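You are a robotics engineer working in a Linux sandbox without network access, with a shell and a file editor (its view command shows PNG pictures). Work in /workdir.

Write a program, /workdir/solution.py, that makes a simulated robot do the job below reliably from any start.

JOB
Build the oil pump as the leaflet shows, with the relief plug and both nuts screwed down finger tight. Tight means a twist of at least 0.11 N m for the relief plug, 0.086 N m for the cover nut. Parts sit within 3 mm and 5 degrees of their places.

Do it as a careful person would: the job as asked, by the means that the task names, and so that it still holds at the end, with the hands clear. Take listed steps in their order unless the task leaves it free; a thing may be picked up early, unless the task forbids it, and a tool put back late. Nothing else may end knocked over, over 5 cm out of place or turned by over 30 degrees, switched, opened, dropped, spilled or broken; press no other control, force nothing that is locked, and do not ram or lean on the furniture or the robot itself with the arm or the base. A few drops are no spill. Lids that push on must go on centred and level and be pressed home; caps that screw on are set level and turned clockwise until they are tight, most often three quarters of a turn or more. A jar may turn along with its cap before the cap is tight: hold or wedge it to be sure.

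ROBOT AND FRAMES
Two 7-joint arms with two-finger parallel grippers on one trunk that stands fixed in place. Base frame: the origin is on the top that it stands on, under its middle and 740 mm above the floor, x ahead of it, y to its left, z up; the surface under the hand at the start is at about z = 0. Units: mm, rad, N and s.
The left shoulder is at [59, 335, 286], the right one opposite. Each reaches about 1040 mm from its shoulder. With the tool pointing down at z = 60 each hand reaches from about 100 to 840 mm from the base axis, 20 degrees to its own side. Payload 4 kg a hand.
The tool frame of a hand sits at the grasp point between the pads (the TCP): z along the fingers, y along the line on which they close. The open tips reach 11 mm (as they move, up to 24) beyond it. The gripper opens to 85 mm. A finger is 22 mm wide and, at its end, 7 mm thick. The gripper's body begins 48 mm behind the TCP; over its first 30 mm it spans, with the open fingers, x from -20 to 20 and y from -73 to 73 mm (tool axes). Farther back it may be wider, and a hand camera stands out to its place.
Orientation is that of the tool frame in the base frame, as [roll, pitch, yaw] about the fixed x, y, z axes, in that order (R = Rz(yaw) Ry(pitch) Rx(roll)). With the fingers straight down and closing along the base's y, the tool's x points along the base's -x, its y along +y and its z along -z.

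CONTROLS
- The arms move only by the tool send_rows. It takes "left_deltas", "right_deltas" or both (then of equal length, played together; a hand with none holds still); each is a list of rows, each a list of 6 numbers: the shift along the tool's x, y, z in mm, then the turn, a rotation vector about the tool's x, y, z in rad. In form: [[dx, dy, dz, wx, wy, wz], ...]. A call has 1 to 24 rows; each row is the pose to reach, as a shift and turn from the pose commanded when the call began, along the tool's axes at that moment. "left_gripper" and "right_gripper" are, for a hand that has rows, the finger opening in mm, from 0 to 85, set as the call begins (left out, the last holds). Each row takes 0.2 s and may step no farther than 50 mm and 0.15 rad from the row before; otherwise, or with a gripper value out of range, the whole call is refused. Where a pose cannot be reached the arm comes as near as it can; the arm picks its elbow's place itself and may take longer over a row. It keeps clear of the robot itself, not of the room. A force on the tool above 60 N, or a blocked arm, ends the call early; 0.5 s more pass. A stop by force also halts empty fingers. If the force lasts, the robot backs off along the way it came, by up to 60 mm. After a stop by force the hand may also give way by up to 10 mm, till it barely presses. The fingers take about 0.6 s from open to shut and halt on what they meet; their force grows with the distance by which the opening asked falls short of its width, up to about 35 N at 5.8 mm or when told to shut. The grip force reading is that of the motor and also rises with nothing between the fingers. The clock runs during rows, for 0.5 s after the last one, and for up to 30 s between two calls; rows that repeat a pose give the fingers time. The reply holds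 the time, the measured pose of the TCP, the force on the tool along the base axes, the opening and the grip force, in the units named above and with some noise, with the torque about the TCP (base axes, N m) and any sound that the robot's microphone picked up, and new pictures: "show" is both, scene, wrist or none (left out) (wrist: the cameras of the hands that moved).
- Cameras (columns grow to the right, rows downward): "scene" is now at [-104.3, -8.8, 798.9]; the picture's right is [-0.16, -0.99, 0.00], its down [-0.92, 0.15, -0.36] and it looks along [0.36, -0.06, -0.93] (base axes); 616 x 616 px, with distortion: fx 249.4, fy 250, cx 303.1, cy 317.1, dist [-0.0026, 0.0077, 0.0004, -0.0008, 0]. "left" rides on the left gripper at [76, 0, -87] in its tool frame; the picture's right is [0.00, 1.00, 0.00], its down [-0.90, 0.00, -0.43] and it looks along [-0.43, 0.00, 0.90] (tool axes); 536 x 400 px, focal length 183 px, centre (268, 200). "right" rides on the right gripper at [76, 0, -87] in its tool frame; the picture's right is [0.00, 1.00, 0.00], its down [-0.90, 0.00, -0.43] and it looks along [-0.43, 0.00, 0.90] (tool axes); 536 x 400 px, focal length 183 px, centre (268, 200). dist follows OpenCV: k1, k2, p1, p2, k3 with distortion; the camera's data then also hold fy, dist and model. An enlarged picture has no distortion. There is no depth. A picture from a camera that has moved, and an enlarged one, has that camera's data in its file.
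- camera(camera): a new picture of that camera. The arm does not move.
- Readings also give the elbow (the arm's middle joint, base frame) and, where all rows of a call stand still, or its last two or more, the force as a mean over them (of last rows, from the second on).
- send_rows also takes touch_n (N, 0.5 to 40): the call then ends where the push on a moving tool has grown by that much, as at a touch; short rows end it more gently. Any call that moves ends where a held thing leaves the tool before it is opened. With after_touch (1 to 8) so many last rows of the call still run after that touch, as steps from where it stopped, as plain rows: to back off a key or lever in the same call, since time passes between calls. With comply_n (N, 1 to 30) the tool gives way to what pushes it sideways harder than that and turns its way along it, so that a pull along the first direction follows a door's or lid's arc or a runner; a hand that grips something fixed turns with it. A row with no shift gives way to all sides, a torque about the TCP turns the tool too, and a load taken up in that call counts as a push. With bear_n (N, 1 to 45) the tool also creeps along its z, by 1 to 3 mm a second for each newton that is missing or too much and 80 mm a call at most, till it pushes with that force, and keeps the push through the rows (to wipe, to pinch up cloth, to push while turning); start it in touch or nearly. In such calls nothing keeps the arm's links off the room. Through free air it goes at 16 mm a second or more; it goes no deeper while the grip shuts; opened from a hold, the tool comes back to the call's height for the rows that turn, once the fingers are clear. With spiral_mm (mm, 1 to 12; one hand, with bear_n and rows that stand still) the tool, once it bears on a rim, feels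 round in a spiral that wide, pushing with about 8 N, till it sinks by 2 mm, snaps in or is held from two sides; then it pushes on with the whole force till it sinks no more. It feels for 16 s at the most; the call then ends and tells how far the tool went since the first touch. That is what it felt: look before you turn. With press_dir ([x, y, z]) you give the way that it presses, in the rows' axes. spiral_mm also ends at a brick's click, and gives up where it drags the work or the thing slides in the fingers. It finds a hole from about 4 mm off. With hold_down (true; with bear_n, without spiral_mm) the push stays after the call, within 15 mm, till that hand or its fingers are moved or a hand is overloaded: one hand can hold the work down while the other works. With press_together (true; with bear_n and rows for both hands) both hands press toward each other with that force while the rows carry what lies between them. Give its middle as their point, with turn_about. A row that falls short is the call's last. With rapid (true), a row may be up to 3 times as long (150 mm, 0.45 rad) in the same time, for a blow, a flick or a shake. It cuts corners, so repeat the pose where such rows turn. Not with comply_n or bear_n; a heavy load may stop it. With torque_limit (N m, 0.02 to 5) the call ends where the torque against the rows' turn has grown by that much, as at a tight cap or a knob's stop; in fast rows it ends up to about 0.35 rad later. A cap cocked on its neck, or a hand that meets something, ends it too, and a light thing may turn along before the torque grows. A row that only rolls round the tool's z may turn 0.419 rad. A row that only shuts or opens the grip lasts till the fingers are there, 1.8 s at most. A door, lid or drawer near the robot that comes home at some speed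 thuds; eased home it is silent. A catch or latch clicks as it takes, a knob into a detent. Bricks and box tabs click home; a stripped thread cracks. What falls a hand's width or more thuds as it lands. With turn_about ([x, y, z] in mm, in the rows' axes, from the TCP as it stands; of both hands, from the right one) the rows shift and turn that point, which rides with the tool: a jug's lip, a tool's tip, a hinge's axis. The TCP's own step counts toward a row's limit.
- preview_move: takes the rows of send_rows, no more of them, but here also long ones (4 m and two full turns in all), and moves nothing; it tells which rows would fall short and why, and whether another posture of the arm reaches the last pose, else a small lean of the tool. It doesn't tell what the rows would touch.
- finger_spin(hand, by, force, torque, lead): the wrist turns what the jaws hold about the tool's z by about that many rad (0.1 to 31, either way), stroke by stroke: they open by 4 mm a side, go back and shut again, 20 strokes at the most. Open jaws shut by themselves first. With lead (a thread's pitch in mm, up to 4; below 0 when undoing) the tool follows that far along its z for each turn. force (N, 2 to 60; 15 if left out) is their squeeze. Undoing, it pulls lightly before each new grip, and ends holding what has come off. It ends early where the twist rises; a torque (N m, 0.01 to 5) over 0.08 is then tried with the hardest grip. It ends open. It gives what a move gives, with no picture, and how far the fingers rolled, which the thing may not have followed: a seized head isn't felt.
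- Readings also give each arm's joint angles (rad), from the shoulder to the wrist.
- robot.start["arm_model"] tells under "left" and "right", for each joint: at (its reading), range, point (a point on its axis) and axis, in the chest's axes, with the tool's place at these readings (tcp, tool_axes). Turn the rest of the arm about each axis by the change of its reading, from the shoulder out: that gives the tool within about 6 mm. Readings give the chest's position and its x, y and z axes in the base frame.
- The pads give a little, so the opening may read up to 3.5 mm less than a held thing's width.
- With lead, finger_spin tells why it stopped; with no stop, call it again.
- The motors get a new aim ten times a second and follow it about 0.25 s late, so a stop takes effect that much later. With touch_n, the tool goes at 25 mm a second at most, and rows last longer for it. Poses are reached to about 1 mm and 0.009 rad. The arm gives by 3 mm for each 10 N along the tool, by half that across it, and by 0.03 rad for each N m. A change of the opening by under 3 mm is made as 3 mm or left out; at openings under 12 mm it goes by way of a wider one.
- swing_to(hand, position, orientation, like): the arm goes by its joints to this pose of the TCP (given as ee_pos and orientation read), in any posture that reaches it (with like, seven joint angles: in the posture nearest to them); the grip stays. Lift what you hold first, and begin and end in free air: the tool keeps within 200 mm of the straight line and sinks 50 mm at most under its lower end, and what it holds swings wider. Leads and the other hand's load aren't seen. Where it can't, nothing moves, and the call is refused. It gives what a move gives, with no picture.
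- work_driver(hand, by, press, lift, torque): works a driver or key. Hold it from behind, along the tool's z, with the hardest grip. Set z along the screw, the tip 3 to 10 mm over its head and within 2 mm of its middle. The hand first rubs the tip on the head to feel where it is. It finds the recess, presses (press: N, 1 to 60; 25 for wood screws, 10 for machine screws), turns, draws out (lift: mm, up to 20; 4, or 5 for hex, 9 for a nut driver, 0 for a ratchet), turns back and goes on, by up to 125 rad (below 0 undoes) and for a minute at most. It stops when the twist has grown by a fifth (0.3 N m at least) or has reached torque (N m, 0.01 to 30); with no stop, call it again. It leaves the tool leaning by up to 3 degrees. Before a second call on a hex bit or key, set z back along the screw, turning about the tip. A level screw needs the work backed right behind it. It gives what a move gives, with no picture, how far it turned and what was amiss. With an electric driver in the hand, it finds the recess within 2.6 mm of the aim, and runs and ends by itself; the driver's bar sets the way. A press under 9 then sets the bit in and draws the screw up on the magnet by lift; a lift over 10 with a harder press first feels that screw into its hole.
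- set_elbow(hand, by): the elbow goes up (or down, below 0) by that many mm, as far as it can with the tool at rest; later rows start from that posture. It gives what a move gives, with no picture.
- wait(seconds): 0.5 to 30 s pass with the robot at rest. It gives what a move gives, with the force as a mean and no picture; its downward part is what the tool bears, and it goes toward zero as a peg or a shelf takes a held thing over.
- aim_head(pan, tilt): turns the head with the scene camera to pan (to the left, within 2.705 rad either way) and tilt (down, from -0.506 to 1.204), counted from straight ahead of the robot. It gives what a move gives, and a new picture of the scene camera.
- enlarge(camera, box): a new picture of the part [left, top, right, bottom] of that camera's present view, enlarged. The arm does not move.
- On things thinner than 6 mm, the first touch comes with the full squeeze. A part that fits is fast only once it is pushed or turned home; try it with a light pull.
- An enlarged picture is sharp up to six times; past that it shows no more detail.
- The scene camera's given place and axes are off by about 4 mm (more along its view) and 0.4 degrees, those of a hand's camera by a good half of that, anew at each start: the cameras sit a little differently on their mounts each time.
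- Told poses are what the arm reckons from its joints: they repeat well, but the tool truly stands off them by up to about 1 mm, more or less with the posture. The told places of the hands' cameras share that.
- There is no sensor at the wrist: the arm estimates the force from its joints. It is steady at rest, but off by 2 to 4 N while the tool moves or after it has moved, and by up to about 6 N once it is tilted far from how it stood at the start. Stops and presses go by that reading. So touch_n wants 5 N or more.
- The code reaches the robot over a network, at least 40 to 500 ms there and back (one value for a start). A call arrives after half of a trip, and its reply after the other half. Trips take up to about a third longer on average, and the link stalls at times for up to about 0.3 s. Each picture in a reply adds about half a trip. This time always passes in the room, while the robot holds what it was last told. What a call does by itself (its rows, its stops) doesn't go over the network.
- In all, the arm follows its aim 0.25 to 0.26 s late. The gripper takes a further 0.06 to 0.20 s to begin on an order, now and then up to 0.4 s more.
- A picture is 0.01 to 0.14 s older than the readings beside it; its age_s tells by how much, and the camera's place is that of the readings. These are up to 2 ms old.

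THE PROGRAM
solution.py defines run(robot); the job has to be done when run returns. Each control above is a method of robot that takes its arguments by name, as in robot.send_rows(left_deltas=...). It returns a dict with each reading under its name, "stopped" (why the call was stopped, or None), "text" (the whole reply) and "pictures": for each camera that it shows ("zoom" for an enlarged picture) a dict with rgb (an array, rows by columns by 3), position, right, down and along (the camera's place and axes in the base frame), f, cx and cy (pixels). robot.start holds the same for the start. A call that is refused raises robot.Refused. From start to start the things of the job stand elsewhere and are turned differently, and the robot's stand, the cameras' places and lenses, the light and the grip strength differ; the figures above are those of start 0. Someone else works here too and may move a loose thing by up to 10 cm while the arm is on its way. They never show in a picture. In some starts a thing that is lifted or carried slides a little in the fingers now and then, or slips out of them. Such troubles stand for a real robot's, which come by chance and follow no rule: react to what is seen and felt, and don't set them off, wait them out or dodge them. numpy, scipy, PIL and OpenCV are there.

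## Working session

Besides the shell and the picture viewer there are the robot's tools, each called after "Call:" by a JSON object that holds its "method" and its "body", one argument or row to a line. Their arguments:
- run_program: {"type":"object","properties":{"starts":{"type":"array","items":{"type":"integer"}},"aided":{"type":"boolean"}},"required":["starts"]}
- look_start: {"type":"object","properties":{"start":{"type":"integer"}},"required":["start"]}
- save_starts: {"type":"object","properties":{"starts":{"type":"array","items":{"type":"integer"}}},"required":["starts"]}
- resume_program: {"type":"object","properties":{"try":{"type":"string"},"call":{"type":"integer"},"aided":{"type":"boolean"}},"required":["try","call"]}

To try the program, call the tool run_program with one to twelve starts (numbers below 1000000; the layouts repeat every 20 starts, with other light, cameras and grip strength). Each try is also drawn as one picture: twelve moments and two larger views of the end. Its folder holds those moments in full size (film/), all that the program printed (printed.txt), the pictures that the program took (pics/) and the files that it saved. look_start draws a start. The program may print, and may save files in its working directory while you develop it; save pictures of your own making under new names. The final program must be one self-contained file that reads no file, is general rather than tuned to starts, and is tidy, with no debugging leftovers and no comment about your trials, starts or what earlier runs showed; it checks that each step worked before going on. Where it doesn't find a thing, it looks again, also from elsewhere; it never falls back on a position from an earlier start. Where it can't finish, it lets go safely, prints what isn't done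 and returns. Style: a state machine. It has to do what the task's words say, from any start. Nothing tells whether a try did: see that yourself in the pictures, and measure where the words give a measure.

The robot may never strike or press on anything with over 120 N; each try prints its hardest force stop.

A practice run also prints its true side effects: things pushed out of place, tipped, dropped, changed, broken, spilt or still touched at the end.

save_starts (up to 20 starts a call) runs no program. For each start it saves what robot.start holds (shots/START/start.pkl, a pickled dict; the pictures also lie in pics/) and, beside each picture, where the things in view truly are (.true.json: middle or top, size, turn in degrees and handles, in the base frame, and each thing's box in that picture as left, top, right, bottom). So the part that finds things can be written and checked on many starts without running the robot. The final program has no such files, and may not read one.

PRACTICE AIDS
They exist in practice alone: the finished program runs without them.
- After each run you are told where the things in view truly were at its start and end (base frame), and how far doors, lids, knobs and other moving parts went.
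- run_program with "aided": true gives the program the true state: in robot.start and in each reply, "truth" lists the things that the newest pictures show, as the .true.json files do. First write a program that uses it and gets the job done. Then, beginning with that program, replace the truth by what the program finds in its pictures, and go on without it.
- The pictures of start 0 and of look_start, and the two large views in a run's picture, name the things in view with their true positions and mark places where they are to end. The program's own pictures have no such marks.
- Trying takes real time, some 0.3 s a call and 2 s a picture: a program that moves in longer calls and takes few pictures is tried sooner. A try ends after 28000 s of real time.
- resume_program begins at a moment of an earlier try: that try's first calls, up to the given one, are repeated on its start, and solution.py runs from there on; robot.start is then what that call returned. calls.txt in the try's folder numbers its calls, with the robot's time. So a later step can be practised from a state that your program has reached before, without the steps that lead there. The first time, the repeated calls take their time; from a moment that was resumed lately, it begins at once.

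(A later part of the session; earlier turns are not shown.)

```bash
cd /workdir && cat src/30_view.py src/35_fit.py
```

```text
# ----------------------------------------------------------------------------- pictures

def camera_pose(picture):
    u, _, v = np.linalg.svd(np.c_[picture["right"], picture["down"], picture["along"]])
    return pose(picture["position"], u @ v)


def disc(radius):
    size = 2 * max(int(round(radius)), 0) + 1
    return cv2.getStructuringElement(cv2.MORPH_ELLIPSE, (size, size))


def grown(mask, radius):
    """A mask grown by so many pixels, or shrunk if that is below 0."""
    change = cv2.dilate if radius > 0 else cv2.erode
    return change(mask.astype(np.uint8), disc(abs(radius))) > 0


class Camera:
    """What is known of a camera: the error of its told place, and the bench's colour as it sees it."""

    def __init__(self, robot, name):
        self.robot, self.name = robot, name
        self.lens = robot.start["pictures"][name]
        self.correction = np.eye(4)
        self.bench_tint = np.zeros(2)

    def learn_bench(self, view, points):
        """Takes the commonest tint at some points as the bench's."""
        tints = view.tint[view.index(view.project(points[view.shows(points)]))]
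        tints = tints[::len(tints) // 1000 + 1]
        likeness = np.exp(-0.5 * np.sum((tints[:, None] - tints) ** 2, axis=2) / 0.06 ** 2)
        self.bench_tint = np.average(tints, axis=0, weights=likeness[likeness.sum(1).argmax()])

    def enlarge(self, place, point, radius, in_front=()):
        """A view of a ball from the camera's present place, enlarged six times at the most."""
        local = apply(inverse(place), point)
        size = np.array(self.lens["rgb"].shape[1::-1])
        centre = local[:2] / local[2] * self.lens["f"] + [self.lens["cx"], self.lens["cy"]]
        share = 2 * radius * self.lens["f"] * np.linalg.norm(local) / local[2] ** 2 / size[1]
        half = size * np.clip(share, 1 / 6, 0.98) / 2
        centre = np.clip(centre, half, size - half)
        box = [int(v) for v in np.rint(np.r_[centre - half, centre + half])]
        return View(self.robot.enlarge(camera=self.name, box=box)["pictures"]["zoom"], self, in_front)


class View:
    """A picture without distortion. in_front are point sets whose hulls are the robot itself."""

    def __init__(self, picture, camera, in_front=()):
        self.picture, self.camera, self.told = picture, camera, camera_pose(picture)
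        self.rgb = np.ascontiguousarray(picture["rgb"])
        self.smooth = cv2.GaussianBlur(self.rgb.astype(np.float32), (0, 0), 0.9)
        self.f, self.centre = picture["f"], np.array([picture["cx"], picture["cy"]]) - 0.5
        self.size = np.array(self.rgb.shape[1::-1])
        self.clear = ~self.cover(in_front)
        self.clear[[0, 1, -2, -1]] = self.clear[:, [0, 1, -2, -1]] = False

    def of_mask(self, mask):
        """The same view with nothing in it but a mask."""
        view = View(dict(self.picture, rgb=np.dstack([mask * np.uint8(160)] * 3)), self.camera)
        view.clear = self.clear
        return view

    @property
    def pose(self):
        return self.told @ self.camera.correction

    @property
    def eye(self):
        return self.pose[:3, 3]

    def project(self, points):
        place = self.pose
        local = (np.asarray(points, float) - place[:3, 3]) @ place[:3, :3]
        return local[..., :2] / np.maximum(local[..., 2:], 1.0) * self.f + self.centre

    def pixel_size(self, point):
        return max(float((point - self.eye) @ self.pose[:3, 2]), 1.0) / self.f

    def ray(self, pixels):
        local = (np.asarray(pixels, float) - self.centre) / self.f
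        return unit(local @ self.pose[:3, :2].T + self.pose[:3, 2])

    def on_level(self, pixels, z):
        ray = self.ray(pixels)
        return self.eye + ray * (z - self.eye[2]) / np.minimum(ray[..., 2:], -1e-3)

    def index(self, pixels):
        """The rows and columns of pixels; those outside come to lie on the border."""
        cells = np.clip(np.rint(pixels), 0, self.size - 1).astype(int)
        return cells[..., 1], cells[..., 0]

    def shows(self, points):
        return self.clear[self.index(self.project(points))]

    def cover(self, pieces):
        """The mask of the hulls of some point sets."""
        mask = np.zeros(self.rgb.shape[:2], np.uint8)
        for points in pieces:
            points = points[(points - self.eye) @ self.pose[:3, 2] > 10]
            if len(points) > 2:
                hull = cv2.convexHull(np.rint(self.project(points) * 4).astype(np.int32))
                cv2.fillConvexPoly(mask, hull, 1, shift=2)
        return mask > 0

    @cached_property
    def tint(self):
        """The logarithms of red and of blue over green."""
        light = np.log(self.smooth + 8)
        return light[..., [0, 2]] - light[..., 1:2]

    @cached_property
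    def colours(self):
        """Masks of the colours that matter, judged against the bench's own."""
        red, blue = np.moveaxis(self.tint - self.camera.bench_tint, 2, 0)
        yellow, cool = -blue - 1.45 * red, (blue - red) / 2
        light = self.smooth.max(2) / np.percentile(self.smooth.max(2)[::4, ::4], 60)
        masks = {"red": (red > 0.33) & (blue > -0.25),
                 "blue": (cool > 0.35) & (light > 0.25),
                 "brass": ((yellow > 0.19) & (blue < -0.03) | (blue < -0.4)) & (red < 0.4) & (light > 0.3)}
        plain = ~np.any(list(masks.values()), axis=0)
        masks["grey"] = plain & ((cool > 0.115) | (light < 0.33))
        masks["bench"] = plain & ~masks["grey"]
        return {name: mask & self.clear for name, mask in masks.items()}

    @cached_property
    def edge_distances(self):
        """For each of eight directions, every pixel's distance from an edge that runs that way."""
        dx, dy = (cv2.Sobel(self.smooth, cv2.CV_32F, i, 1 - i) for i in (1, 0))
        edges = (cv2.Canny(dx.astype(np.int16), dy.astype(np.int16), 18, 40, L2gradient=True) > 0) & self.clear
        across = 0.5 * np.arctan2(2 * np.sum(dx * dy, axis=2), np.sum(dx * dx - dy * dy, axis=2))
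        return np.array([cv2.distanceTransform(
            (~(edges & (abs(wrap(across - k * np.pi / 8, np.pi)) < 0.36))).astype(np.uint8), cv2.DIST_L2, 3)
            for k in range(8)])

    def nearest_edges(self, pixels, normals, reach):
        """The way along each normal to the best edge within reach, in pixels, and that edge's weight."""
        steps = np.arange(-reach - 1, reach + 1.01, 0.5)
        grid = (pixels[:, None] + normals[:, None] * steps[:, None]).astype(np.float32)
        profile = cv2.remap(self.smooth, grid[..., 0], grid[..., 1], cv2.INTER_LINEAR, borderMode=cv2.BORDER_REPLICATE)
        slope, steps = np.linalg.norm(profile[:, 2:] - profile[:, :-2], axis=2), steps[1:-1]
        peak = (slope[:, 1:-1] >= slope[:, 2:]) & (slope[:, 1:-1] >= slope[:, :-2])
        merit = np.minimum(slope[:, 1:-1], 40) * peak * np.exp(-1.1 * (steps[1:-1] / reach) ** 2)
        best, each = merit.argmax(1) + 1, np.arange(len(pixels))
        before, top, after = (slope[each, best + k] for k in (-1, 0, 1))
        offset = steps[best] + 0.25 * (before - after) / np.minimum(before - 2 * top + after, -1e-3)
        found = merit.max(1) > 0
        return np.where(found, offset, 0.0), found * np.clip((top - 3) / 12, 0, 1)


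# ----------------------------------------------------------------------------- fitting shapes to edges

FREE = (6, 6, 6, 0.3, 0.3, 0.3)  # how far a pose may be off: along and about three axes
FLAT = (10, 10, 0.01, 1e-4, 1e-4, 0.2)
FIXED = (0.01, 0.01, 0.01, 1e-4, 1e-4, 1e-4)


def seen_edges(body, view, others):
    points, along = body.edges(view.eye, others)
    shown = view.shows(points)
    return points[shown], along[shown]


def edge_normals(view, points, along):
    pixels = view.project(points)
    return pixels, unit(view.project(points + 0.1 * along) - pixels) @ [[0, 1], [-1, 0]]


def edge_misses(view, points, along, reach):
    """For each edge point: the direction across the line of sight, how far along it the picture has the edge,
    and the weight of that."""
    pixels, normals = edge_normals(view, points, along)
    across = unit(np.cross(points - view.eye, along))
    gain = np.sum((view.project(points + 0.01 * across) - pixels) * normals, axis=1) / 0.01
    offset, weight = view.nearest_edges(pixels, normals, max(1.5, reach / view.pixel_size(points.mean(0))))
    return across, offset / np.where(abs(gain) > 1e-3, gain, 1.0), weight


def fit(body, views, reaches, doubt=FREE, others=(), frame=None, camera_doubt=None):
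    """The body moved so that its edges lie on those in the views, looked for within each reach in turn.

    doubt holds it near its first pose, in the axes of frame. With camera_doubt, the correction of the
    views' camera is adjusted as well.
    """
    frame = pose(body.middle) if frame is None else frame
    edges = [(view, *seen_edges(body, view, others)) for view in views]
    edges = [entry for entry in edges if len(entry[1]) > 8]
    camera = views[0].camera
    stiffness = 1 / np.r_[doubt, camera_doubt or FIXED] ** 2
    state = np.zeros(12)
    if camera_doubt:
        state[6:] = np.r_[camera.correction[:3, 3], rotvec(camera.correction[:3, :3])]
    motion = np.eye(4)
    for reach in reaches if edges else ():
        rows, misses, weights = [], [], []
        for view, points, along in edges:
            points, along = apply(motion, points), along @ motion[:3, :3].T
            across, miss, weight = edge_misses(view, points, along, reach)
            axes, lens = frame[:3, :3], view.pose[:3, :3] * bool(camera_doubt)
            rows.append(np.c_[across @ axes, np.cross(points - apply(motion, frame[:3, 3]), across) @ axes,
                              -across @ lens, -np.cross(points - view.eye, across) @ lens])
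            misses.append(miss)
            weights.append(weight / (len(weight) + 40) * 8 / (0.1 + 0.2 * view.pixel_size(body.middle)) ** 2)
        rows, misses, weights = map(np.concatenate, (rows, misses, weights))
        step = np.zeros(12)
        for _ in range(5):
            weighed = rows.T * weights / (1 + ((misses - rows @ step) / (0.3 * reach)) ** 2)
            step = np.linalg.solve(weighed @ rows + np.diag(stiffness), weighed @ misses - stiffness * state)
        state += step
        motion = frame @ pose(state[:3], rot(state[3:6])) @ inverse(frame)
        if camera_doubt:
            camera.correction = pose(state[6:9], rot(state[9:]))
    return body.at(motion @ body.pose)


def confirmed(body, views, others=()):
    """For each visible edge point of a body, how well the views confirm it: from 0 to 1."""
    hits = [np.zeros(10)]
    for view in views:
        points, along = seen_edges(body, view, others)
        if len(points):
            size = view.pixel_size(body.middle)
            _, miss, weight = edge_misses(view, points, along, 2.5 * size + 0.3)
            hits.append(weight * np.exp(-0.5 * (miss / (0.2 + 0.8 * size)) ** 2))
    return np.concatenate(hits)


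def support(body, views, others=()):
    return float(confirmed(body, views, others).mean())


def refined(body, views, reaches, doubt=FREE, others=()):
    """A fit in two passes, since the edges that show change as the body moves."""
    return fit(fit(body, views, reaches[:2], doubt, others), views, reaches[1:], doubt, others)


def lattice(half, step):
    """Offsets on a grid about the origin."""
    axes = [np.arange(-(h // step), h // step + 1) * step for h in half]
    return np.stack(np.meshgrid(*axes, indexing="ij"), -1).reshape(-1, 3)


def resting(shape, rotation, point):
    """A shape turned by a rotation, with its middle over a point and its lowest corner level with that."""
    return Body(shape, pose(point - np.r_[(rotation @ shape.middle)[:2], (shape.corners @ rotation[2]).min()], rotation))


def search(shape, rotations, point, offsets, views, slack, others=(), keep=4, colour=None):
    """The likeliest bodies among some rotations and resting places round a point, judged by nearby edges."""
    nearness = []
    for view in views:
        near = np.exp(-0.5 * (view.edge_distances * np.float32(view.pixel_size(point) / slack)) ** 2)
        if colour:
            near *= np.where(grown(view.colours[colour], 3 / view.pixel_size(point)), 1, 0.5).astype(np.float32)
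        nearness.append(near)
    found = []
    for rotation in rotations:
        body, total, count = resting(shape, rotation, point), np.zeros(len(offsets)), 10
        for view, near in zip(views, nearness):
            points, along = body.edges(view.eye, others)
            some = slice(None, None, len(points) // 70 + 1)
            points, along = points[some], along[some]
            normals = edge_normals(view, points, along)[1]
            direction = np.rint(np.arctan2(normals[:, 1], normals[:, 0]) * 8 / np.pi).astype(int) % 8
            total += near[(direction, *view.index(view.project(points + offsets[:, None])))].sum(1)
            count += len(points)
        found.append((total.max() / count, body.at(shifted(body.pose, offsets[total.argmax()]))))
    return [body for _, body in sorted(found, key=lambda entry: -entry[0])[:keep]]


def yaws(count, period=TURN):
    return [rot(UP * period * k / count) for k in range(count)]
```

```bash
cd /workdir && cat src/40_find.py src/42_parts.py src/45_gripper.py src/48_bench.py
```

```text
# ----------------------------------------------------------------------------- finding the big things

def blobs(view, mask, level_z, least, most):
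    """The regions of a mask whose hulls cover least to most mm2 at a level, as (middle, area, mask)."""
    count, labels, stats, _ = cv2.connectedComponentsWithStats(mask.astype(np.uint8))
    for k in range(1, count):
        if stats[k, cv2.CC_STAT_AREA] < 8:
            continue
        region = labels == k
        corners = view.on_level(cv2.convexHull(cv2.findNonZero(region.astype(np.uint8)))[:, 0], level_z)
        moments = cv2.moments(corners[:, :2].astype(np.float32))
        if least <= moments["m00"] <= most:
            middle = np.array([moments["m10"] / moments["m00"], moments["m01"] / moments["m00"], level_z])
            yield middle, moments["m00"], region


def best_fit(bodies, views, reaches, doubt, others=()):
    """The best supported of some bodies after fitting each, as (support, body)."""
    fitted = [refined(body, views, reaches, doubt, others) for body in bodies]
    return max(((support(body, views, others), body) for body in fitted), key=lambda entry: entry[0], default=(0, None))


def find_pump(view):
    """The pump, by its blue plate."""
    blue = grown(grown(view.colours["blue"], 4), -4)
    guesses = []
    for middle, _, _ in blobs(view, blue, PLATE_TOP, 8000, 45000):
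        if 0 < middle[0] < 800 and abs(middle[1]) < 800:
            guesses += search(PUMP, yaws(60), middle * [1, 1, 0], lattice((36, 36, 0), 4), [view], 3.5)
    return best_fit(guesses, [view], (8, 5, 4, 3), FLAT)


def find_leaflet(view, pump):
    """The leaflet, which faces the pump, by its outline against the bench."""
    bench = grown(grown(view.colours["bench"], -3), 3)
    outline = view.of_mask(bench)
    outline.clear = view.clear & view.cover([apply(pump.pose, rectangle(700, 480) @ np.eye(2, 3))])
    facing = [pump.pose[:3, :3] @ rot(UP * turn) @ LEAFLET_UP for turn in np.arange(-1.0, 1.01, 0.05)]
    guesses = []
    for block in lattice((480, 480, 0), 240):
        middle = pump.middle * [1, 1, 0] + block
        if middle[0] > 0:
            guesses += search(LEAFLET, facing, middle, lattice((120, 120, 0), 12), [outline], 7.0, keep=2)
    papery = [body for body in guesses if spread(body.middle, pump.middle) > 150
              and np.mean(view.colours["grey"][view.cover(body.pieces())]) > 0.8]
    return best_fit(papery, [outline], (16, 10, 6, 4), (20, 20, 0.01, 1e-4, 1e-4, 0.2))


def find_holders(views, near, others):
    """The red holders within reach of a point."""
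    holders = []
    spots = [(area, middle) for view in views
             for middle, area, _ in blobs(view, view.colours["red"], 10.0, 4000, 26000) if spread(middle, near) < 480]
    for _, middle in sorted(spots, key=lambda spot: -spot[0]):
        if any(spread(middle, holder.middle) < 90 for holder in holders):
            continue
        view = max(views, key=lambda view: view.shows(middle + lattice((100, 100, 0), 20)).sum())
        guesses = [guess for shape in (RELIEF_HOLDER, GEAR_HOLDER)
                   for guess in search(shape, yaws(90), middle * [1, 1, 0], lattice((48, 48, 0), 4),
                                       [view], 3.0, others, keep=4)]
        quality, holder = best_fit(guesses, [view], (6, 4, 2, 1.5), FLAT, others)
        if quality > 0.3:
            holders.append(holder)
    return holders


# ----------------------------------------------------------------------------- finding the parts

# Parts that look alike from afar, with the area that they cover and the height of its middle.
LOOKALIKES = (((PLUNGER, PLUG, NUT), 250, 12), ((DRIVE, IDLER), 1400, 25), ((SPRING,), 350, 15), ((COVER,), 7500, 8))
CLOSE = (3, 2, 1.2, 0.8, 0.6)  # the reaches of a fit in close views


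@dataclass(eq=False)
class Spot:
    """A place where one of some kinds of part may be, within reach of its middle."""
    kinds: tuple
    middle: np.ndarray
    merit: float
    reach: float = 20.0


def spots_in(view, bench, wanted):
    """The patches in a view that no known thing accounts for and that may be parts of the wanted kinds."""
    size = view.pixel_size(view.on_level(view.size / 2, 0))

    def area_of(pieces, margin):
        return grown(view.cover(pieces), margin / size)

    plate, metal = area_of(bench.pump.pieces()[:1], 3), area_of(bench.pump.pieces()[1:], 2)
    known = area_of([piece for body in bench.parts + bench.robot + [bench.leaflet] if body for piece in body.pieces()], 3)
    plain = view.colours["bench"] | view.colours["red"] | plate | metal | known | ~view.clear
    for kinds, usual, height in LOOKALIKES:
        if not set(kinds) & set(wanted):
            continue
        colour = kinds[0].colour
        mask = view.colours[colour] & ~known & {"brass": True, "grey": ~metal, "blue": ~plate & ~metal}[colour]
        thin = np.sqrt(usual) / (9 if colour == "grey" else 12) / size
        mask = grown(grown(grown(grown(mask, 1.5 / size), -1.5 / size), -thin), thin)
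        for middle, area, region in blobs(view, mask, height, usual / 8, usual * 3.5):
            around = grown(region, 16 / size) & ~grown(region, 8 / size)
            merit = (plain[around].mean() ** 3 * min(1.0, area / usual) ** 0.5
                     * np.exp(-(spread(middle, bench.pump.middle) / 560) ** 4))
            if merit > 0.1 and middle[0] > -20:
                yield Spot(kinds, middle, merit, 20.0 if area > 0.6 * usual else 12 + np.sqrt(usual) / 2)


def attitudes(kind, tilts):
    """The rotations of a part with its axis at some tilts from the vertical."""
    rotations = []
    for tilt in tilts:
        if tilt == 0 or tilt == np.pi and not kind.two_ended:
            turns = yaws(int(kind.period * kind.radius / 5) + 3, kind.period) if kind.period else [np.eye(3)]
            rotations += [turn @ rot([0, tilt, 0]) for turn in turns]
        elif kind is not COVER and (tilt < 1.7 or not kind.two_ended):
            spins = yaws(int(kind.period / 0.3), kind.period) if kind.period else [np.eye(3)]
            rotations += [turn @ rot([0, tilt, 0]) @ spin for turn in yaws(12 if tilt < 0.5 else 24) for spin in spins]
    return rotations


def colour_share(part, views, others):
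    """The share of the part's outline in the views that has its colour."""
    shares = []
    for view in views:
        points = seen_edges(part, view, others)[0]
        coloured = grown(view.colours[part.shape.colour], 2 / view.pixel_size(part.middle))
        shares.extend(coloured[view.index(view.project(points))])
    return float(np.mean(shares or [0]))


def recognise(spot, views, bench):
    """The part that the views show at a spot, or None. Of several that fit, the one with the most edge confirmed."""
    others = bench.near(spot.middle, spot.reach + 60)
    levels = [0.0, 11.0] + [BODY_TOP + 4] * (spread(spot.middle, bench.pump.middle) < 80)
    found = []
    for tilts in ((0, 0.38, 1.66, np.pi), (0.8, 1.25, 2.1, 2.7)):
        for kind, tilt in itertools.product(spot.kinds, tilts):
            flat = lattice((spot.reach, spot.reach, 0), 2 if kind.radius < 40 else 3)
            offsets = np.concatenate([flat + UP * z for z in levels])
            for guess in search(kind, attitudes(kind, [tilt]), spot.middle * [1, 1, 0], offsets, views, 1.5, keep=3,
                                colour=kind.colour):
                part = refined(guess, views, CLOSE, FREE, others)
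                hits = confirmed(part, views, others)
                if hits.mean() > 0.47 and part.lowest > -4 and colour_share(part, views, others) > 0.3:
                    found.append((np.sum(hits - 0.4) * kind.gap, hits.mean(), part))
        if found and max(found, key=lambda entry: entry[0])[1] > 0.55:
            break
    return settled(max(found, key=lambda entry: entry[0])[2]) if found else None


def settled(part):
    """The part as it must rest, if it nearly does: level, or on the level of what it stands on."""
    kind, middle, rotation = part.shape, part.middle, part.pose[:3, :3]
    if kind.two_ended and part.axis[2] < 0:
        rotation = rotation @ rot([np.pi, 0, 0])
    if abs(rotation[2, 2]) > 0.995:
        rotation = rot(swing(rotation[:, 2], UP * np.sign(rotation[2, 2]))) @ rotation
    elif not kind.period:
        rotation = rot(UP * heading(rotation[:, 2])) @ rot([0, angle_between(rotation[:, 2], UP), 0])
    part = part.at(pose(middle - rotation @ kind.middle, rotation))
    drop = min((part.lowest - z for z in (0.0, HOLDER_TOP, PLATE_TOP)), key=abs)
    return part.at(shifted(part.pose, -UP * drop)) if abs(drop) < 1.0 or part.lowest < 3 else part
# ----------------------------------------------------------------------------- the gripper's shape

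PAD_HALF, PAD_LENGTH = 11.0, 37.5
CAMERA_AT = (76, 0, -87)
UPPER_ARM, FOREARM, WRIST_BACK = 420.8, 314.4, 310.0


def tip_reach(opening):
    """How far the finger tips reach beyond the TCP at an opening."""
    return np.sqrt(57.5 ** 2 - (opening / 2 - 5.7) ** 2) - 33.0


def box_skin(spans, step):
    axes = [np.linspace(a, b, int(abs(b - a) / step) + 2) for a, b in spans]
    grid = np.stack(np.meshgrid(*axes, indexing="ij"), -1)
    skin = np.ones(grid.shape[:3], bool)
    skin[1:-1, 1:-1, 1:-1] = False
    return grid[skin]


def tube_skin(a, b, radius, step):
    side = unit(np.cross(b - a, [0.31, 0.93, 0.17]))
    ring = regular(int(TURN * radius / step) + 4) @ [side, np.cross(unit(b - a), side)] * radius
    return (np.linspace(a, b, int(np.linalg.norm(b - a) / step) + 2)[:, None] + ring).reshape(-1, 3)


@lru_cache(maxsize=None)
def gripper_pieces(opening):
    """The convex pieces of a hand in its tool frame, each as points on its skin and the gap that they need."""
    half, tip = opening / 2, tip_reach(opening)
    finger = [(PAD_HALF, (0, 7), (-PAD_LENGTH, 0), 2.5, 0.0), (9, (7, 13), (-PAD_LENGTH, -4.5), 3.5, 0.0),
              (19, (0, 14), (-58, -38), 6, 1.0), (14, (13, 21), (-45, -30), 6, 1.0), (14, (14, 32), (-60, -41), 6, 1.0)]
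    pieces = [(box_skin([(-x, x), side * (half + np.array(y)), tip + np.array(z)], step), gap)
              for side in (-1, 1) for x, y, z, step, gap in finger]
    return pieces + [(box_skin([(-20, 20), (-66, 66), (-78, min(tip - 57, -40))], 10), 3.0),
                     (box_skin([(40, 95), (-25, 25), (-113, -75)], 12), 5.0),
                     (box_skin([(-60, -37), (-25, 25), (-115, -75)], 12), 5.0),
                     (tube_skin(-75 * UP, -125 * UP, 41, 12), 5.0),
                     (tube_skin(-125 * UP, -185 * UP, 58, 20), 8.0),
                     (tube_skin(-185 * UP, -360 * UP, 50, 25), 10.0)]


@lru_cache(maxsize=None)
def gripper_skin(opening):
    pieces = gripper_pieces(opening)
    return np.concatenate([p for p, _ in pieces]), np.concatenate([np.full(len(p), gap) for p, gap in pieces])


# ----------------------------------------------------------------------------- what is on the bench

TALLEST = 245.0  # no unknown thing on the bench is taken to be taller than this
CELL = 5.0
COLUMN = Shape([cylinder(50, 0, 340)], gap=20.0)
POST = Shape([cylinder(53, 0, 25), Prism(rectangle(38, 26), [(0, 1), (330, 1)])], gap=20.0)


class Bench:
    """The things that have been found, and a map of where the bare bench has been seen."""

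    def __init__(self, shoulders):
        self.robot = [Body(POST, np.eye(4))] + [Body(COLUMN, pose(s * [1, 1, 0])) for s in shoulders]
        self.pump = self.leaflet = None
        self.holders, self.parts, self.seated = [], [], []
        self.cells = (lattice((700, 1000, 0), CELL) + [400, 0, 0]).reshape(281, 401, 3)
        self.bare = np.zeros(self.cells.shape[:2], bool)
        self.unknown = ~self.bare

    def things(self, without=None):
        bodies = (self.pump, self.leaflet, *self.holders, *self.parts, *self.seated)
        return [body for body in bodies if body and body is not without]

    def near(self, point, reach, without=None):
        return [body for body in self.things(without) if spread(body.middle, point) < body.shape.radius + reach]

    def index(self, points):
        cells = np.clip(np.rint((points - self.cells[0, 0])[..., :2] / CELL), 0, np.array(self.bare.shape) - 1)
        return cells[..., 0].astype(int), cells[..., 1].astype(int)

    def take_in(self, view):
        """Updates the maps from a view. Unknown are big patches that are neither bare nor a known thing."""
        pixels = view.index(view.project(self.cells))
        shown = view.clear[pixels]
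        self.bare[shown] = view.colours["bench"][pixels][shown]
        low = [piece for body in self.things(self.leaflet) for piece in body.pieces()]
        if self.leaflet:
            low.append(self.leaflet.pieces()[0] * [1, 1, 0])
        self.unknown &= ~(self.bare | grown(view.cover(low)[pixels] & shown, 3))
        _, labels, stats, _ = cv2.connectedComponentsWithStats(grown(grown(self.unknown, -3), 3).astype(np.uint8))
        self.unknown &= (labels > 0) & (stats[labels, cv2.CC_STAT_AREA] * CELL ** 2 > 11000)

    def distances(self, points, without=None, far=40.0):
        """Each point's distance from the bench top and from anything known, as far as it is under far."""
        least = np.minimum(points[:, 2], far)
        for body in self.things(without) + self.robot:
            doubt = 5.0 if body is self.leaflet or body in self.robot else 0.0
            near = np.sum((points - body.middle) ** 2, axis=1) < (body.shape.radius + far) ** 2
            if near.any():
                least[near] = np.minimum(least[near], body.distance(points[near], far) - doubt)
        return least

    def room(self, points, gaps, without=None):
        """The least free distance round some points, less the gaps that they need."""
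        return float((self.distances(points, without) - gaps).min())

    def free_places(self, part):
        """Bare places near the pump where a part can be put down, as (cost, place)."""
        _, labels, stats, _ = cv2.connectedComponentsWithStats((~self.bare).astype(np.uint8))
        own = np.linalg.norm(self.cells - part.middle * [1, 1, 0], axis=2) < part.shape.radius + 25
        taken = (labels > 0) & (stats[labels, cv2.CC_STAT_AREA] > 3) & ~own
        clear = cv2.distanceTransform((~taken).astype(np.uint8), cv2.DIST_L2, 5) * CELL
        for place, room in zip(self.cells[::8, ::8].reshape(-1, 3), clear[::8, ::8].ravel()):
            if room > part.shape.radius + 20 and spread(place, self.pump.middle) < 420 and place[0] > 170:
                room = min(room, *[body.distance(place[None] + 5 * UP, 120)[0] for body in self.things(part)])
                if room > part.shape.radius + 20:
                    yield 60 / (room - part.shape.radius) + spread(place, self.pump.middle) / 400, place

    def hidden(self, points, eye, without=None):
        """Which points lie behind something known."""
        return np.any([body.hides(points, eye) for body in self.things(without) + self.robot], axis=0)

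    def risk(self, points):
        """The share of some points that lie where an unknown thing may stand."""
        return float(np.mean(self.unknown[self.index(points)] & (points[:, 2] < TALLEST)))
```

```bash
cd /workdir && cat src/50_hand.py src/60_plan.py
```

```text
# ----------------------------------------------------------------------------- arms

SPAN = (256.0, 708.0)  # the distances from shoulder to wrist that the elbow allows
OVER_PARTS = 108.0  # the height at which an empty hand passes over any part


class Trouble(Exception):
    """Something did not go as planned."""


def downward(yaw):
    """The tool's axes with the fingers down and the camera on the side that yaw points to."""
    return np.c_[level(yaw), -level(yaw + np.pi / 2), -UP]


def between(A, B, count, extra_roll=0.0):
    """Poses from A to B, without A: a straight line, the shortest lean and a roll about the tool's z."""
    lean = swing(A[:3, 2], B[:3, 2])
    roll = heading((rot(lean) @ A[:3, :3]).T @ B[:3, 0]) + extra_roll
    return [pose(A[:3, 3] + s * (B[:3, 3] - A[:3, 3]), rot(s * lean) @ A[:3, :3] @ rot(UP * s * roll))
            for s in np.arange(1, count + 1) / count]


def apart(A, B):
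    """How long the way between two poses is, with a radian counted as 150 mm."""
    turn = np.arccos(np.clip((np.sum(A[:3, :3] * B[:3, :3]) - 1) / 2, -1, 1))
    return float(np.linalg.norm(A[:3, 3] - B[:3, 3]) + 150 * turn)


class Hand:
    """One arm with its gripper and camera. It keeps track of the pose that it was last told."""

    def __init__(self, robot, side):
        self.robot, self.side = robot, side
        self.outward = 1 if side == "left" else -1
        self.read(robot.start)
        self.aim, self.opening = self.at, 85.0
        self.camera = Camera(robot, side)
        self.mount = pose(CAMERA_AT, self.at[:3, :3].T @ camera_pose(self.camera.lens)[:3, :3])
        self.calibrated = False
        self.load = None  # what it holds, as a body in the tool's frame
        model = robot.start["arm_model"][side]
        self.shoulder = np.array(robot.start["chest position"]) + model["point"][1]
        self.roll_sign = np.sign(np.array(model["axis"][6]) @ self.at[:3, 2])
        self.roll_zero = self.joints[6] + self.roll_sign * heading(np.array(model["axis"][5]) @ self.at[:3, :3])
        self.parking = pose([220, self.outward * 560, 430], downward(-self.outward * 0.9))

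    def read(self, reply):
        self.reply = reply
        self.at = pose(reply[f"{self.side}_ee_pos"],
                       Rotation.from_euler("xyz", reply[f"{self.side}_orientation"]).as_matrix())
        self.width = reply[f"{self.side}_width"]
        self.force = np.array(reply[f"{self.side}_ft_force"])
        self.joints = np.array(reply[f"{self.side}_joint angles"])
        self.elbow = np.array(reply[f"{self.side}_elbow"])

    def posture(self, T):
        """With the elbow up: the distance from shoulder to wrist, and the wrist's swivel, bend and roll."""
        wrist = T[:3, 3] - WRIST_BACK * T[:3, 2]
        span = np.linalg.norm(wrist - self.shoulder)
        line = (wrist - self.shoulder) / span
        along = (span ** 2 + UPPER_ARM ** 2 - FOREARM ** 2) / (2 * span)
        rise = np.sqrt(max(UPPER_ARM ** 2 - along ** 2, 1.0))
        forearm = (span - along) * line - rise * unit(UP - line * line[2])
        hinge = cross(forearm, T[:3, 2])
        roll = wrap(self.roll_zero - self.roll_sign * heading(hinge @ T[:3, :3]))
        return span, angle_between(hinge, cross(UP, line)), angle_between(forearm, T[:3, 2]), roll

    def strain(self, T, any_roll=False):
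        """0 for an easy pose, 1 at the limit of the arm's reach or of a joint."""
        span, swivel, bend, roll = self.posture(T)
        aside = spread(T[:3, 3] - WRIST_BACK * T[:3, 2], self.shoulder)
        return max(0.0, 1 - (span - SPAN[0]) / 60, 1 - (SPAN[1] - span) / 60, 1 - (aside - 130) / 60,
                   1 - (2.0 - swivel) / 0.6, 1 - (bend - 0.16) / 0.2, 1 - (1.97 - bend) / 0.2,
                   0.0 if any_roll else 1 - (2.92 - abs(roll)) / 0.3)

    def skin(self, T, opening=None):
        """Points on the hand and its load at a pose, with the gaps that they need."""
        points, gaps = gripper_skin(round(self.opening if opening is None else opening))
        if self.load:
            held = apply(self.load.pose, self.load.shape.points[::3])
            points, gaps = np.concatenate([points, held]), np.r_[gaps, np.zeros(len(held))]
        return apply(T, points), gaps

    def outline(self):
        """The convex pieces of the whole arm, where it is now."""
        wrist = self.at[:3, 3] - WRIST_BACK * self.at[:3, 2]
        joints = [self.shoulder * [1, 1, 0], self.shoulder, self.elbow, wrist]
        return ([tube_skin(a - 30 * unit(b - a), b + 30 * unit(b - a), 54, 30) for a, b in zip(joints, joints[1:])]
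                + [apply(self.at, points) for points, _ in gripper_pieces(round(self.width))])

    def path(self, A, B, stride=45.0):
        """The poses of the rows from A to B, rolling the way round that the wrist allows."""
        rolls = np.unwrap([self.posture(T)[3] for T in [A] + between(A, B, 4)])
        if A is self.aim:
            rolls += TURN * np.round((self.joints[6] - rolls[0]) / TURN)
        extra = -self.roll_sign * TURN * np.round(rolls[-1] / TURN) if abs(rolls[-1]) > np.pi else 0.0
        turn = 20 * np.linalg.norm(rotvec(A[:3, :3].T @ between(A, B, 20, extra)[0][:3, :3]))
        return between(A, B, int(max(np.linalg.norm(B[:3, 3] - A[:3, 3]) / stride, turn / 0.135)) + 1, extra)

    def rows(self, poses):
        rows, turn = [], np.zeros(3)
        for step in inverse(self.aim) @ np.array(poses):
            short = rotvec(step[:3, :3])
            turn = min((short, short - TURN * unit(short)), key=lambda v: np.linalg.norm(v - turn))
            rows.append([float(v) for v in np.r_[step[:3, 3], turn]])
        return rows

    def send(self, poses, opening=None, **options):
        """One call. Returns why it ended early, or None."""
        options[f"{self.side}_deltas"] = self.rows(poses)
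        if opening is not None:
            options[f"{self.side}_gripper"] = self.opening = float(np.clip(opening, 0, 85))
        self.read(self.robot.send_rows(**options))
        ended = self.reply["stopped"] or next((key for key in self.reply if "out of reach" in key), None)
        self.aim = self.at if ended or "bear_n" in options else poses[-1]
        return ended

    def follow(self, poses, opening=None, rest=0, **options):
        poses = list(poses) + [poses[-1]] * rest
        size = int(np.ceil(len(poses) / np.ceil(len(poses) / 22)))
        for first in range(0, len(poses), size):
            ended = self.send(poses[first:first + size], opening, **options)
            if ended:
                return ended
        return None

    def move(self, T, stride=45.0, **options):
        return self.follow(self.path(self.aim, T, stride), **options)

    def set_fingers(self, opening):
        return self.send([self.aim], opening)

    def reaches(self, poses):
        """Whether the arm can go through these poses from where it is."""
        some = [poses[int(k)] for k in np.linspace(0, len(poses) - 1, min(len(poses), 24))]
        return "fall short" not in self.robot.preview_move(**{f"{self.side}_deltas": self.rows(some)})["text"]

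    def swing_to(self, T):
        """Goes to a pose by the joints, ending with the elbow up."""
        wrist = T[:3, 3] - WRIST_BACK * T[:3, 2]
        _, _, bend, roll = self.posture(T)
        like = [-self.outward * heading(wrist - self.shoulder), -0.1, 0.0, 1.5, 0.0, float(bend), float(roll)]
        angles = Rotation.from_matrix(T[:3, :3]).as_euler("xyz").tolist()
        self.read(self.robot.swing_to(hand=self.side, position=T[:3, 3].tolist(), orientation=angles, like=like))
        self.aim = self.at

    def look(self, point, radius):
        fingers = [apply(self.at, points) for points, _ in gripper_pieces(round(self.width))[:11]]
        view = self.camera.enlarge(self.at @ self.mount, point, radius, fingers)
        view.told[:3, 3] = apply(self.at, self.mount[:3, 3])
        return view


# ----------------------------------------------------------------------------- ways through the air

def routes(hand, bench, goal, opening, margin=12.0):
    """Ways to a pose, the shortest first: up, across (maybe by way of an easy pose), and down."""
    start = hand.aim
    opening = hand.opening if opening is None else max(opening, hand.opening)
    ends = [hand.skin(T, opening) for T in (start, goal)]
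    strain = max(1.0, hand.strain(start) + 0.05)
    floor = 0.0 if hand.load else min(OVER_PARTS, max(points[:, 2].min() for points, _ in ends) - 1)
    stride = 32.0 if hand.load else 45.0
    legs = {}

    def leg(A, B, upright):
        """The poses of one straight leg and its risk; no poses if it can't be used."""
        if (id(A), id(B)) not in legs:
            poses, risk = [] if A is B else hand.path(A, B, stride), 0.0
            if any(hand.strain(T) > strain for T in poses):
                poses = None
            for T in [] if upright or not poses else between(A, poses[0], 1) + [
                    P for a, b in zip(poses, poses[1:]) for P in between(a, b, 2)] + [A]:
                points, gaps = hand.skin(T, opening)
                risk = max(risk, bench.risk(points))
                if points[:, 2].min() < floor or bench.room(points, gaps) < margin:
                    poses = None
                    break
            legs[id(A), id(B)] = poses, risk
        return legs[id(A), id(B)]

    rises, falls = ([T] + [shifted(T, UP * z) for z in (25, 50, 80, 120, 180, 250, 330)] for T in (start, goal))
    toward = heading(bench.pump.middle - hand.shoulder)
    hubs = [None] + [pose(hand.shoulder * [1, 1, 0] + 420 * level(toward + turn) + UP * z, downward(toward + turn))
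                     for z in (170, 270, 370) for turn in (0, hand.outward * 0.7, hand.outward * 1.5)]
    ways = [[start, a] + [hub] * (hub is not None) + [b, goal] for a in rises for b in falls for hub in hubs]
    ways.sort(key=lambda way: sum(map(apart, way, way[1:])))
    for allowed in (max(bench.risk(points) for points, _ in ends), 1.0):
        for way in ways:
            poses = []
            for k in (0, len(way) - 2, *range(1, len(way) - 2)):
                part, risk = leg(way[k], way[k + 1], k in (0, len(way) - 2))
                if part is None or risk > allowed:
                    break
                poses.append((k, part + part[-1:]))
            else:
                yield [T for _, part in sorted(poses, key=lambda entry: entry[0]) for T in part] or [goal]


def travel(hand, bench, goal, opening=None, then=()):
    """Takes a hand to a pose. False if there is no way there, or on through the poses of then."""
    for poses in itertools.islice(routes(hand, bench, goal, opening), 0, 12, 5):
        if hand.reaches(poses + list(then)):
            ended = hand.follow(poses, opening, rest=2)
            if ended:
                raise Trouble(f"the {hand.side} hand was stopped on its way: {ended}")
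            return True
    return False


def viewpoints(hand, bench, point, earlier=(), distance=135.0, without=None):
    """Poses from which a hand's camera sees a point well and from another side than earlier, the best first."""
    ball = point + lattice((8, 8, 8), 8) + UP * max(0.0, 9 - point[2])
    leans = [np.zeros(3)] + [size * level(k * TURN / 6) for size in (0.35, 0.7) for k in range(6)]
    sides = [unit(view.eye - point) for view in earlier]
    options = []
    for lean, yaw, ahead, farther in itertools.product(leans, np.arange(12) * TURN / 12, (-45, 0, 50), (0, 60, 150)):
        axes = rot(lean) @ downward(yaw)
        T = pose(point - axes @ [ahead, 0, distance + farther], axes)
        side = unit(apply(T, hand.mount[:3, 3]) - point)
        sameness = sum(max(0.0, 0.65 - angle_between(side, other)) for other in sides)
        cost = (5 * sameness + 1.5 * abs(np.arccos(side[2]) - 0.45) + 1.2 * np.linalg.norm(lean) + farther / 150
                + apart(hand.aim, T) / 900)
        options.append((cost, T))

    def judge(T):
        points, gaps = hand.skin(T, 85)
        if hand.strain(T) >= 1 or points[:, 2].min() < OVER_PARTS or bench.room(points, gaps) < 14:
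            return None
        hidden = bench.hidden(ball, apply(T, hand.mount[:3, 3]), without)
        return 0.5 * hand.strain(T) + 4 * hidden.mean() + 12 * bench.risk(points), T

    return cheapest_first(options, judge, 200)
# ----------------------------------------------------------------------------- the steps of the job

@dataclass(frozen=True)
class Step:
    """A part and its seat. The heights are those of the part's foot."""
    kind: Kind
    at: tuple  # in the pump's frame
    entry: float  # where it first fits something closely
    let_go: float  # the highest at which the fingers may open
    home: float
    rim: float  # the level that the finger tips have to stay over
    lead: float = 0.0  # the pitch of its thread


STEPS = (Step(DRIVE, DRIVE_AT, 44, 20, 18, BODY_TOP + 2),
         Step(IDLER, IDLER_AT, BODY_TOP, 45, 32, BODY_TOP),
         Step(PLUNGER, TOWER_AT, TOWER_TOP, 68.5, 18, TOWER_TOP),
         Step(SPRING, TOWER_AT, TOWER_TOP, 62, 38, TOWER_TOP),
         Step(PLUG, TOWER_AT, TOWER_TOP, 71.6, 71.6, TOWER_TOP + 1, lead=1.5),
         Step(COVER, (0, 0), 104, BODY_TOP, BODY_TOP, BODY_TOP + 9),
         *[Step(NUT, at, STUD_TOP, 65, 65, 66.7, lead=1.25) for at in STUDS_AT])


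def seat_poses(step, bench):
    """The poses that a part may have when it is home."""
    turns = np.arange(24) * TURN / 24
    if step.kind is COVER:
        turns = [0.0]
    elif step.kind is IDLER:
        drive = next(part for part in bench.seated if part.shape is DRIVE)
        turns = PITCH * (np.arange(10) + 0.5) - heading((inverse(bench.pump.pose) @ drive.pose)[:3, 0])
    return [bench.pump.pose @ pose([*step.at, step.home], rot(UP * turn)) for turn in turns]


def at_height(T, z):
    return pose([*T[:2, 3], z], T[:3, :3])


# ----------------------------------------------------------------------------- grips

@dataclass(frozen=True)
class Handle:
    """A stretch of a part's axis where the pads can hold it, closing from count directions."""
    low: float
    high: float
    width: float
    count: int
    first: float = 0.0
    at: tuple = (0, 0)
    firm: bool = True


HANDLES = {DRIVE: [Handle(40, 72, 12, 24)],
           IDLER: [Handle(0, 25, 38.4, 10, PITCH / 2)],
           PLUNGER: [Handle(1, 19, 14, 24)],
           SPRING: [Handle(0, 32, 13, 24)],
           PLUG: [Handle(8.7, 19.5, 22, 6, TURN / 12), Handle(8.7, 19.5, 25.4, 6, firm=False),
                  Handle(0, 8.7, 16, 12, firm=False)],
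           COVER: [Handle(8, 28, 26, 24, at=DRIVE_AT)],
           NUT: [Handle(1.7, 12, 13.1, 6, TURN / 12), Handle(0, 12, 16.8, 12, firm=False)]}
RIGHTS_ITSELF = {NUT: 0.62, PLUG: 0.18, IDLER: 0.2}  # the tilt from which a part that is let go comes to stand
STEEPEST = 1.06  # the most that the tool leans from the vertical


@dataclass(eq=False)
class Grip:
    tool: np.ndarray  # the tool's pose in the part's frame
    width: float
    cost: float
    axial: bool  # on the part's axis and on its flats, as is needed to screw it in

    @cached_property
    def corners(self):
        """The corners of the finger tips in the part's frame."""
        return apply(self.tool, np.c_[rectangle(PAD_HALF, self.width / 2 + 7), np.full(4, tip_reach(self.width))])


@lru_cache(maxsize=None)
def pad_places(handle, lean):
    """Where the middle of a handle may lie on the pads, as (aside, depth, cost). Much of it should be covered."""
    along = np.linspace(-0.5, 0.5, 61) * (handle.high - handle.low)
    places = []
    for aside, depth in itertools.product(np.arange(-4, 5) * 3.5, np.arange(-7, 16.1, 1.5)):
        x, z = aside + along * np.sin(lean), depth + along * np.cos(lean)
        covered = np.ptp(along) * np.mean((abs(x) < PAD_HALF - 1.5) & (z > 1.0) & (z < PAD_LENGTH - 2))
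        if covered > 4.5 and (handle.width < 30 or not aside):
            places.append((aside, depth, 8 / min(covered, 16) + 0.5 * abs(np.sin(lean)) + abs(aside) / 12))
    return places


def grips(part):
    """The ways to hold a part as it lies, with the fingers closing about level and pointing down enough."""
    up, lowest = part.pose[2, :3], part.lowest - part.pose[2, 3]
    for handle in HANDLES[part.shape]:
        turns = handle.first + np.arange(handle.count) * TURN / handle.count
        slopes = [abs(level(turn) @ up) for turn in turns]
        for (turn, slope), lean in itertools.product(zip(turns, slopes), np.arange(-11, 13) * TURN / 24):
            axes = rot(level(turn) * -lean) @ downward(turn + np.pi / 2)
            if slope > (0.45 if abs(up[2]) > 0.87 else min(slopes) + 0.1) or axes[:, 2] @ up > -np.cos(STEEPEST):
                continue
            for aside, depth, cost in pad_places(handle, lean):
                place = [*handle.at, (handle.low + handle.high) / 2] - axes @ [aside, 0, tip_reach(handle.width) - depth]
                grip = Grip(pose(place, axes), handle.width, cost + 0.3 * (not handle.firm),
                            handle.firm and not lean and not aside)
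                if (grip.corners @ up).min() > lowest + 1.2:
                    yield grip


# ----------------------------------------------------------------------------- planning one move of a part

HOVER = 45.0  # how far back along its fingers a hand waits and looks before it takes a part
RELEASE = 8.0  # how much the fingers open to let go


@dataclass(eq=False)
class Plan:
    """A hand takes a part with a grip and brings it to a target: its seat, or a better place on the bench."""
    hand: Hand
    part: Body
    grip: Grip
    opening: float
    targets: Iterator  # of (cost, pose), the best first
    seats: bool


def backed(T, distance):
    return T @ pose([0, 0, -distance])


def finger_room(bench, T, openings, without=None):
    """The least room round an empty hand at a pose with some openings."""
    skins = [gripper_skin(round(opening)) for opening in openings]
    return min(bench.room(apply(T, points), gaps, without) for points, gaps in skins)


def pose_cost(hand, bench, T, opening, room):
    """What speaks against working at a pose: the arm's strain, little room, unknown things."""
    strain = max(hand.strain(T), hand.strain(backed(T, HOVER)))
    if strain >= 1 or room < 1.0:
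        return None
    return 1.5 * strain ** 2 + 2.0 / room + 10 * bench.risk(hand.skin(T, opening)[0])


def grasp_cost(hand, bench, part, grip):
    """The cost of taking a part with a grip and the opening to come with, or None."""
    T = part.pose @ grip.tool
    if hand.strain(T) >= 1:
        return None
    options = []
    for slack in (7.0, 4.5, 2.5):
        opening = grip.width + 2 * slack
        room = finger_room(bench, T, (opening, grip.width), part)
        if room >= 1.0:
            points, gaps = hand.skin(T, opening)
            room = min(room, 2 * (part.distance(points) - gaps).min(),
                       *[finger_room(bench, backed(T, back), [opening], part) for back in (15, HOVER)])
            cost = pose_cost(hand, bench, T, opening, room)
            if cost is not None:
                options.append((cost + 3.0 / slack, opening))
                if room > 4:
                    break
    if not options:
        return None
    cost, opening = min(options)
    eye = apply(backed(T, HOVER), hand.mount[:3, 3])
    return cost + bench.hidden(apply(part.pose, part.shape.points[::12]), eye, part).mean(), opening


def good_targets(hand, bench, part, grip, targets):
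    """Of some (cost, target, pose when let go) for a part in a grip, yields (cost, target) for the usable ones."""
    roll = hand.posture(part.pose @ grip.tool)[3]
    opening = grip.width + RELEASE

    def judge(option):
        target, T = option
        cost = pose_cost(hand, bench, T, opening, finger_room(bench, T, (opening, grip.width), part))
        return None if cost is None else (cost, target)

    options = [(cost + hand.strain(T) ** 2 + 0.1 * abs(hand.posture(T)[3] - roll), (target, T))
               for cost, target, letting_go in targets for T in [letting_go @ grip.tool] if hand.strain(T) < 1]
    return cheapest_first(options, judge, 3)


def plans(hands, bench, part, seats, usable, targets):
    """Plans for a part, the best first. usable gives a further cost for a grip or None, targets the places to try."""
    costs = [(grip.cost + cost, grip) for grip in grips(part) for cost in [usable(grip)] if cost is not None]
    tips = {width: box_skin([(-PAD_HALF, PAD_HALF), (width / 2 + 2.5, width / 2 + 9.5), (-15, 0)], 12) + UP * tip_reach(width)
            for width in {grip.width for _, grip in costs}}
    points = [apply(part.pose @ grip.tool, np.r_[tips[grip.width], tips[grip.width] * [1, -1, 1]]) for _, grip in costs]
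    rooms = bench.distances(np.concatenate(points), part, 5.0).reshape(len(costs), -1).min(1) if costs else []
    options = [(cost + 2 * (1 + part.pose[2, :3] @ grip.tool[:3, 2]) + rank, (hand, grip))
               for (cost, grip), room in zip(costs, rooms) if room >= 1.0 for hand, rank in hands]

    def judge(option):
        hand, grip = option
        grasp = grasp_cost(hand, bench, part, grip)
        places = grasp and good_targets(hand, bench, part, grip, targets(hand, grip))
        first = places and next(places, None)
        return first and (grasp[0] + first[0], Plan(hand, part, grip, grasp[1], itertools.chain([first], places), seats))

    return cheapest_first(options, judge)


def seating_plans(hands, bench, part, step):
    """Plans that bring a part straight to its seat."""
    homes = [(0.0, home, at_height(home, step.let_go)) for home in seat_poses(step, bench)]

    def usable(grip):
        lean = np.arccos(np.clip(-grip.tool[2, 2], -1, 1))
        if lean > 0.8 or step.lead and not grip.axial or grip.corners[:, 2].min() + step.let_go < step.rim + 1.0:
            return None
        return 1.5 * lean

    return plans(hands, bench, part, True, usable, lambda hand, grip: homes)


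def ease_of_taking(hands, place, axis):
    """The least strain with which one of some hands can take a part at a place, to bring it upright."""
    lean = swing(UP, axis) / 2
    turn = heading(axis) if np.linalg.norm(lean) > 0.5 else None
    poses = [pose(place + 40 * UP, downward(0))] if turn is None else [
        pose(place + 30 * UP, rot(lean) @ downward(turn + side)) for side in (0, np.pi)]
    return min(hand.strain(T, any_roll=turn is None) for hand in hands for T in poses)


def staging_plans(hands, bench, part, seaters, lying):
    """Plans that stand or lay a part on a bare place within easy reach of a hand that can seat it."""
    kind = part.shape
    places = sorted(((cost + 3 * ease_of_taking(seaters, place, UP), place) for cost, place in bench.free_places(part)),
                    key=lambda entry: entry[0])

    def leaned(grip):
        """The cost of letting go of the part, and its rotation then if the fingers close along y."""
        axes = grip.tool[:3, :3]
        lean = np.arctan2(axes[2, 0], -axes[2, 2])
        lean = wrap(lean, np.pi) if kind.two_ended else lean
        for share in np.linspace(0, 1, 4):
            tool_lean = lean - np.sign(lean) * (np.pi / 2 if lying else share * RIGHTS_ITSELF.get(kind, 0.0))
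            rotation = downward(0) @ rot([0, tool_lean, 0]) @ axes.T
            clear = (grip.corners @ rotation[2]).min() - (kind.corners @ rotation[2]).min()
            if abs(tool_lean) < STEEPEST and clear > 1.2 and (abs(lean) > 0.5 or not lying):
                return 2 * (1 - np.cos(tool_lean)) + 0.5 * share, rotation
        return None, None

    def targets(hand, grip):
        rotation = leaned(grip)[1]
        for cost, place in [entry for entry in places if 200 < spread(entry[1], hand.shoulder) < 680][:6]:
            for turn in yaws(12):
                T = resting(kind, turn @ rotation, place).pose
                later = ease_of_taking(seaters, place, T[:3, 2] if lying else UP)
                if later < 0.9:
                    yield cost + 3 * later ** 2, T, T

    return plans(hands, bench, part, False, lambda grip: leaned(grip)[0], targets)


def plans_for(hands, seaters, bench, part, step):
    """Plans for the next move of a part, as (cost, plan): to its seat if that is easy, else to a better place."""
    direct = seating_plans([entry for entry in hands if entry[0] in seaters], bench, part, step)
    hard = []
    for cost, plan in itertools.islice(direct, 300):
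        if cost > 6.5:
            hard.append((cost, plan))
            break
        yield cost, plan
    for lying, further in ((False, 2.5), (True, 6.0)):
        for cost, plan in itertools.islice(staging_plans(hands, bench, part, seaters, lying), 300):
            if hard and hard[0][0] < cost + further:
                yield hard.pop()
            yield cost + further, plan
    yield from itertools.chain(hard, direct)
```

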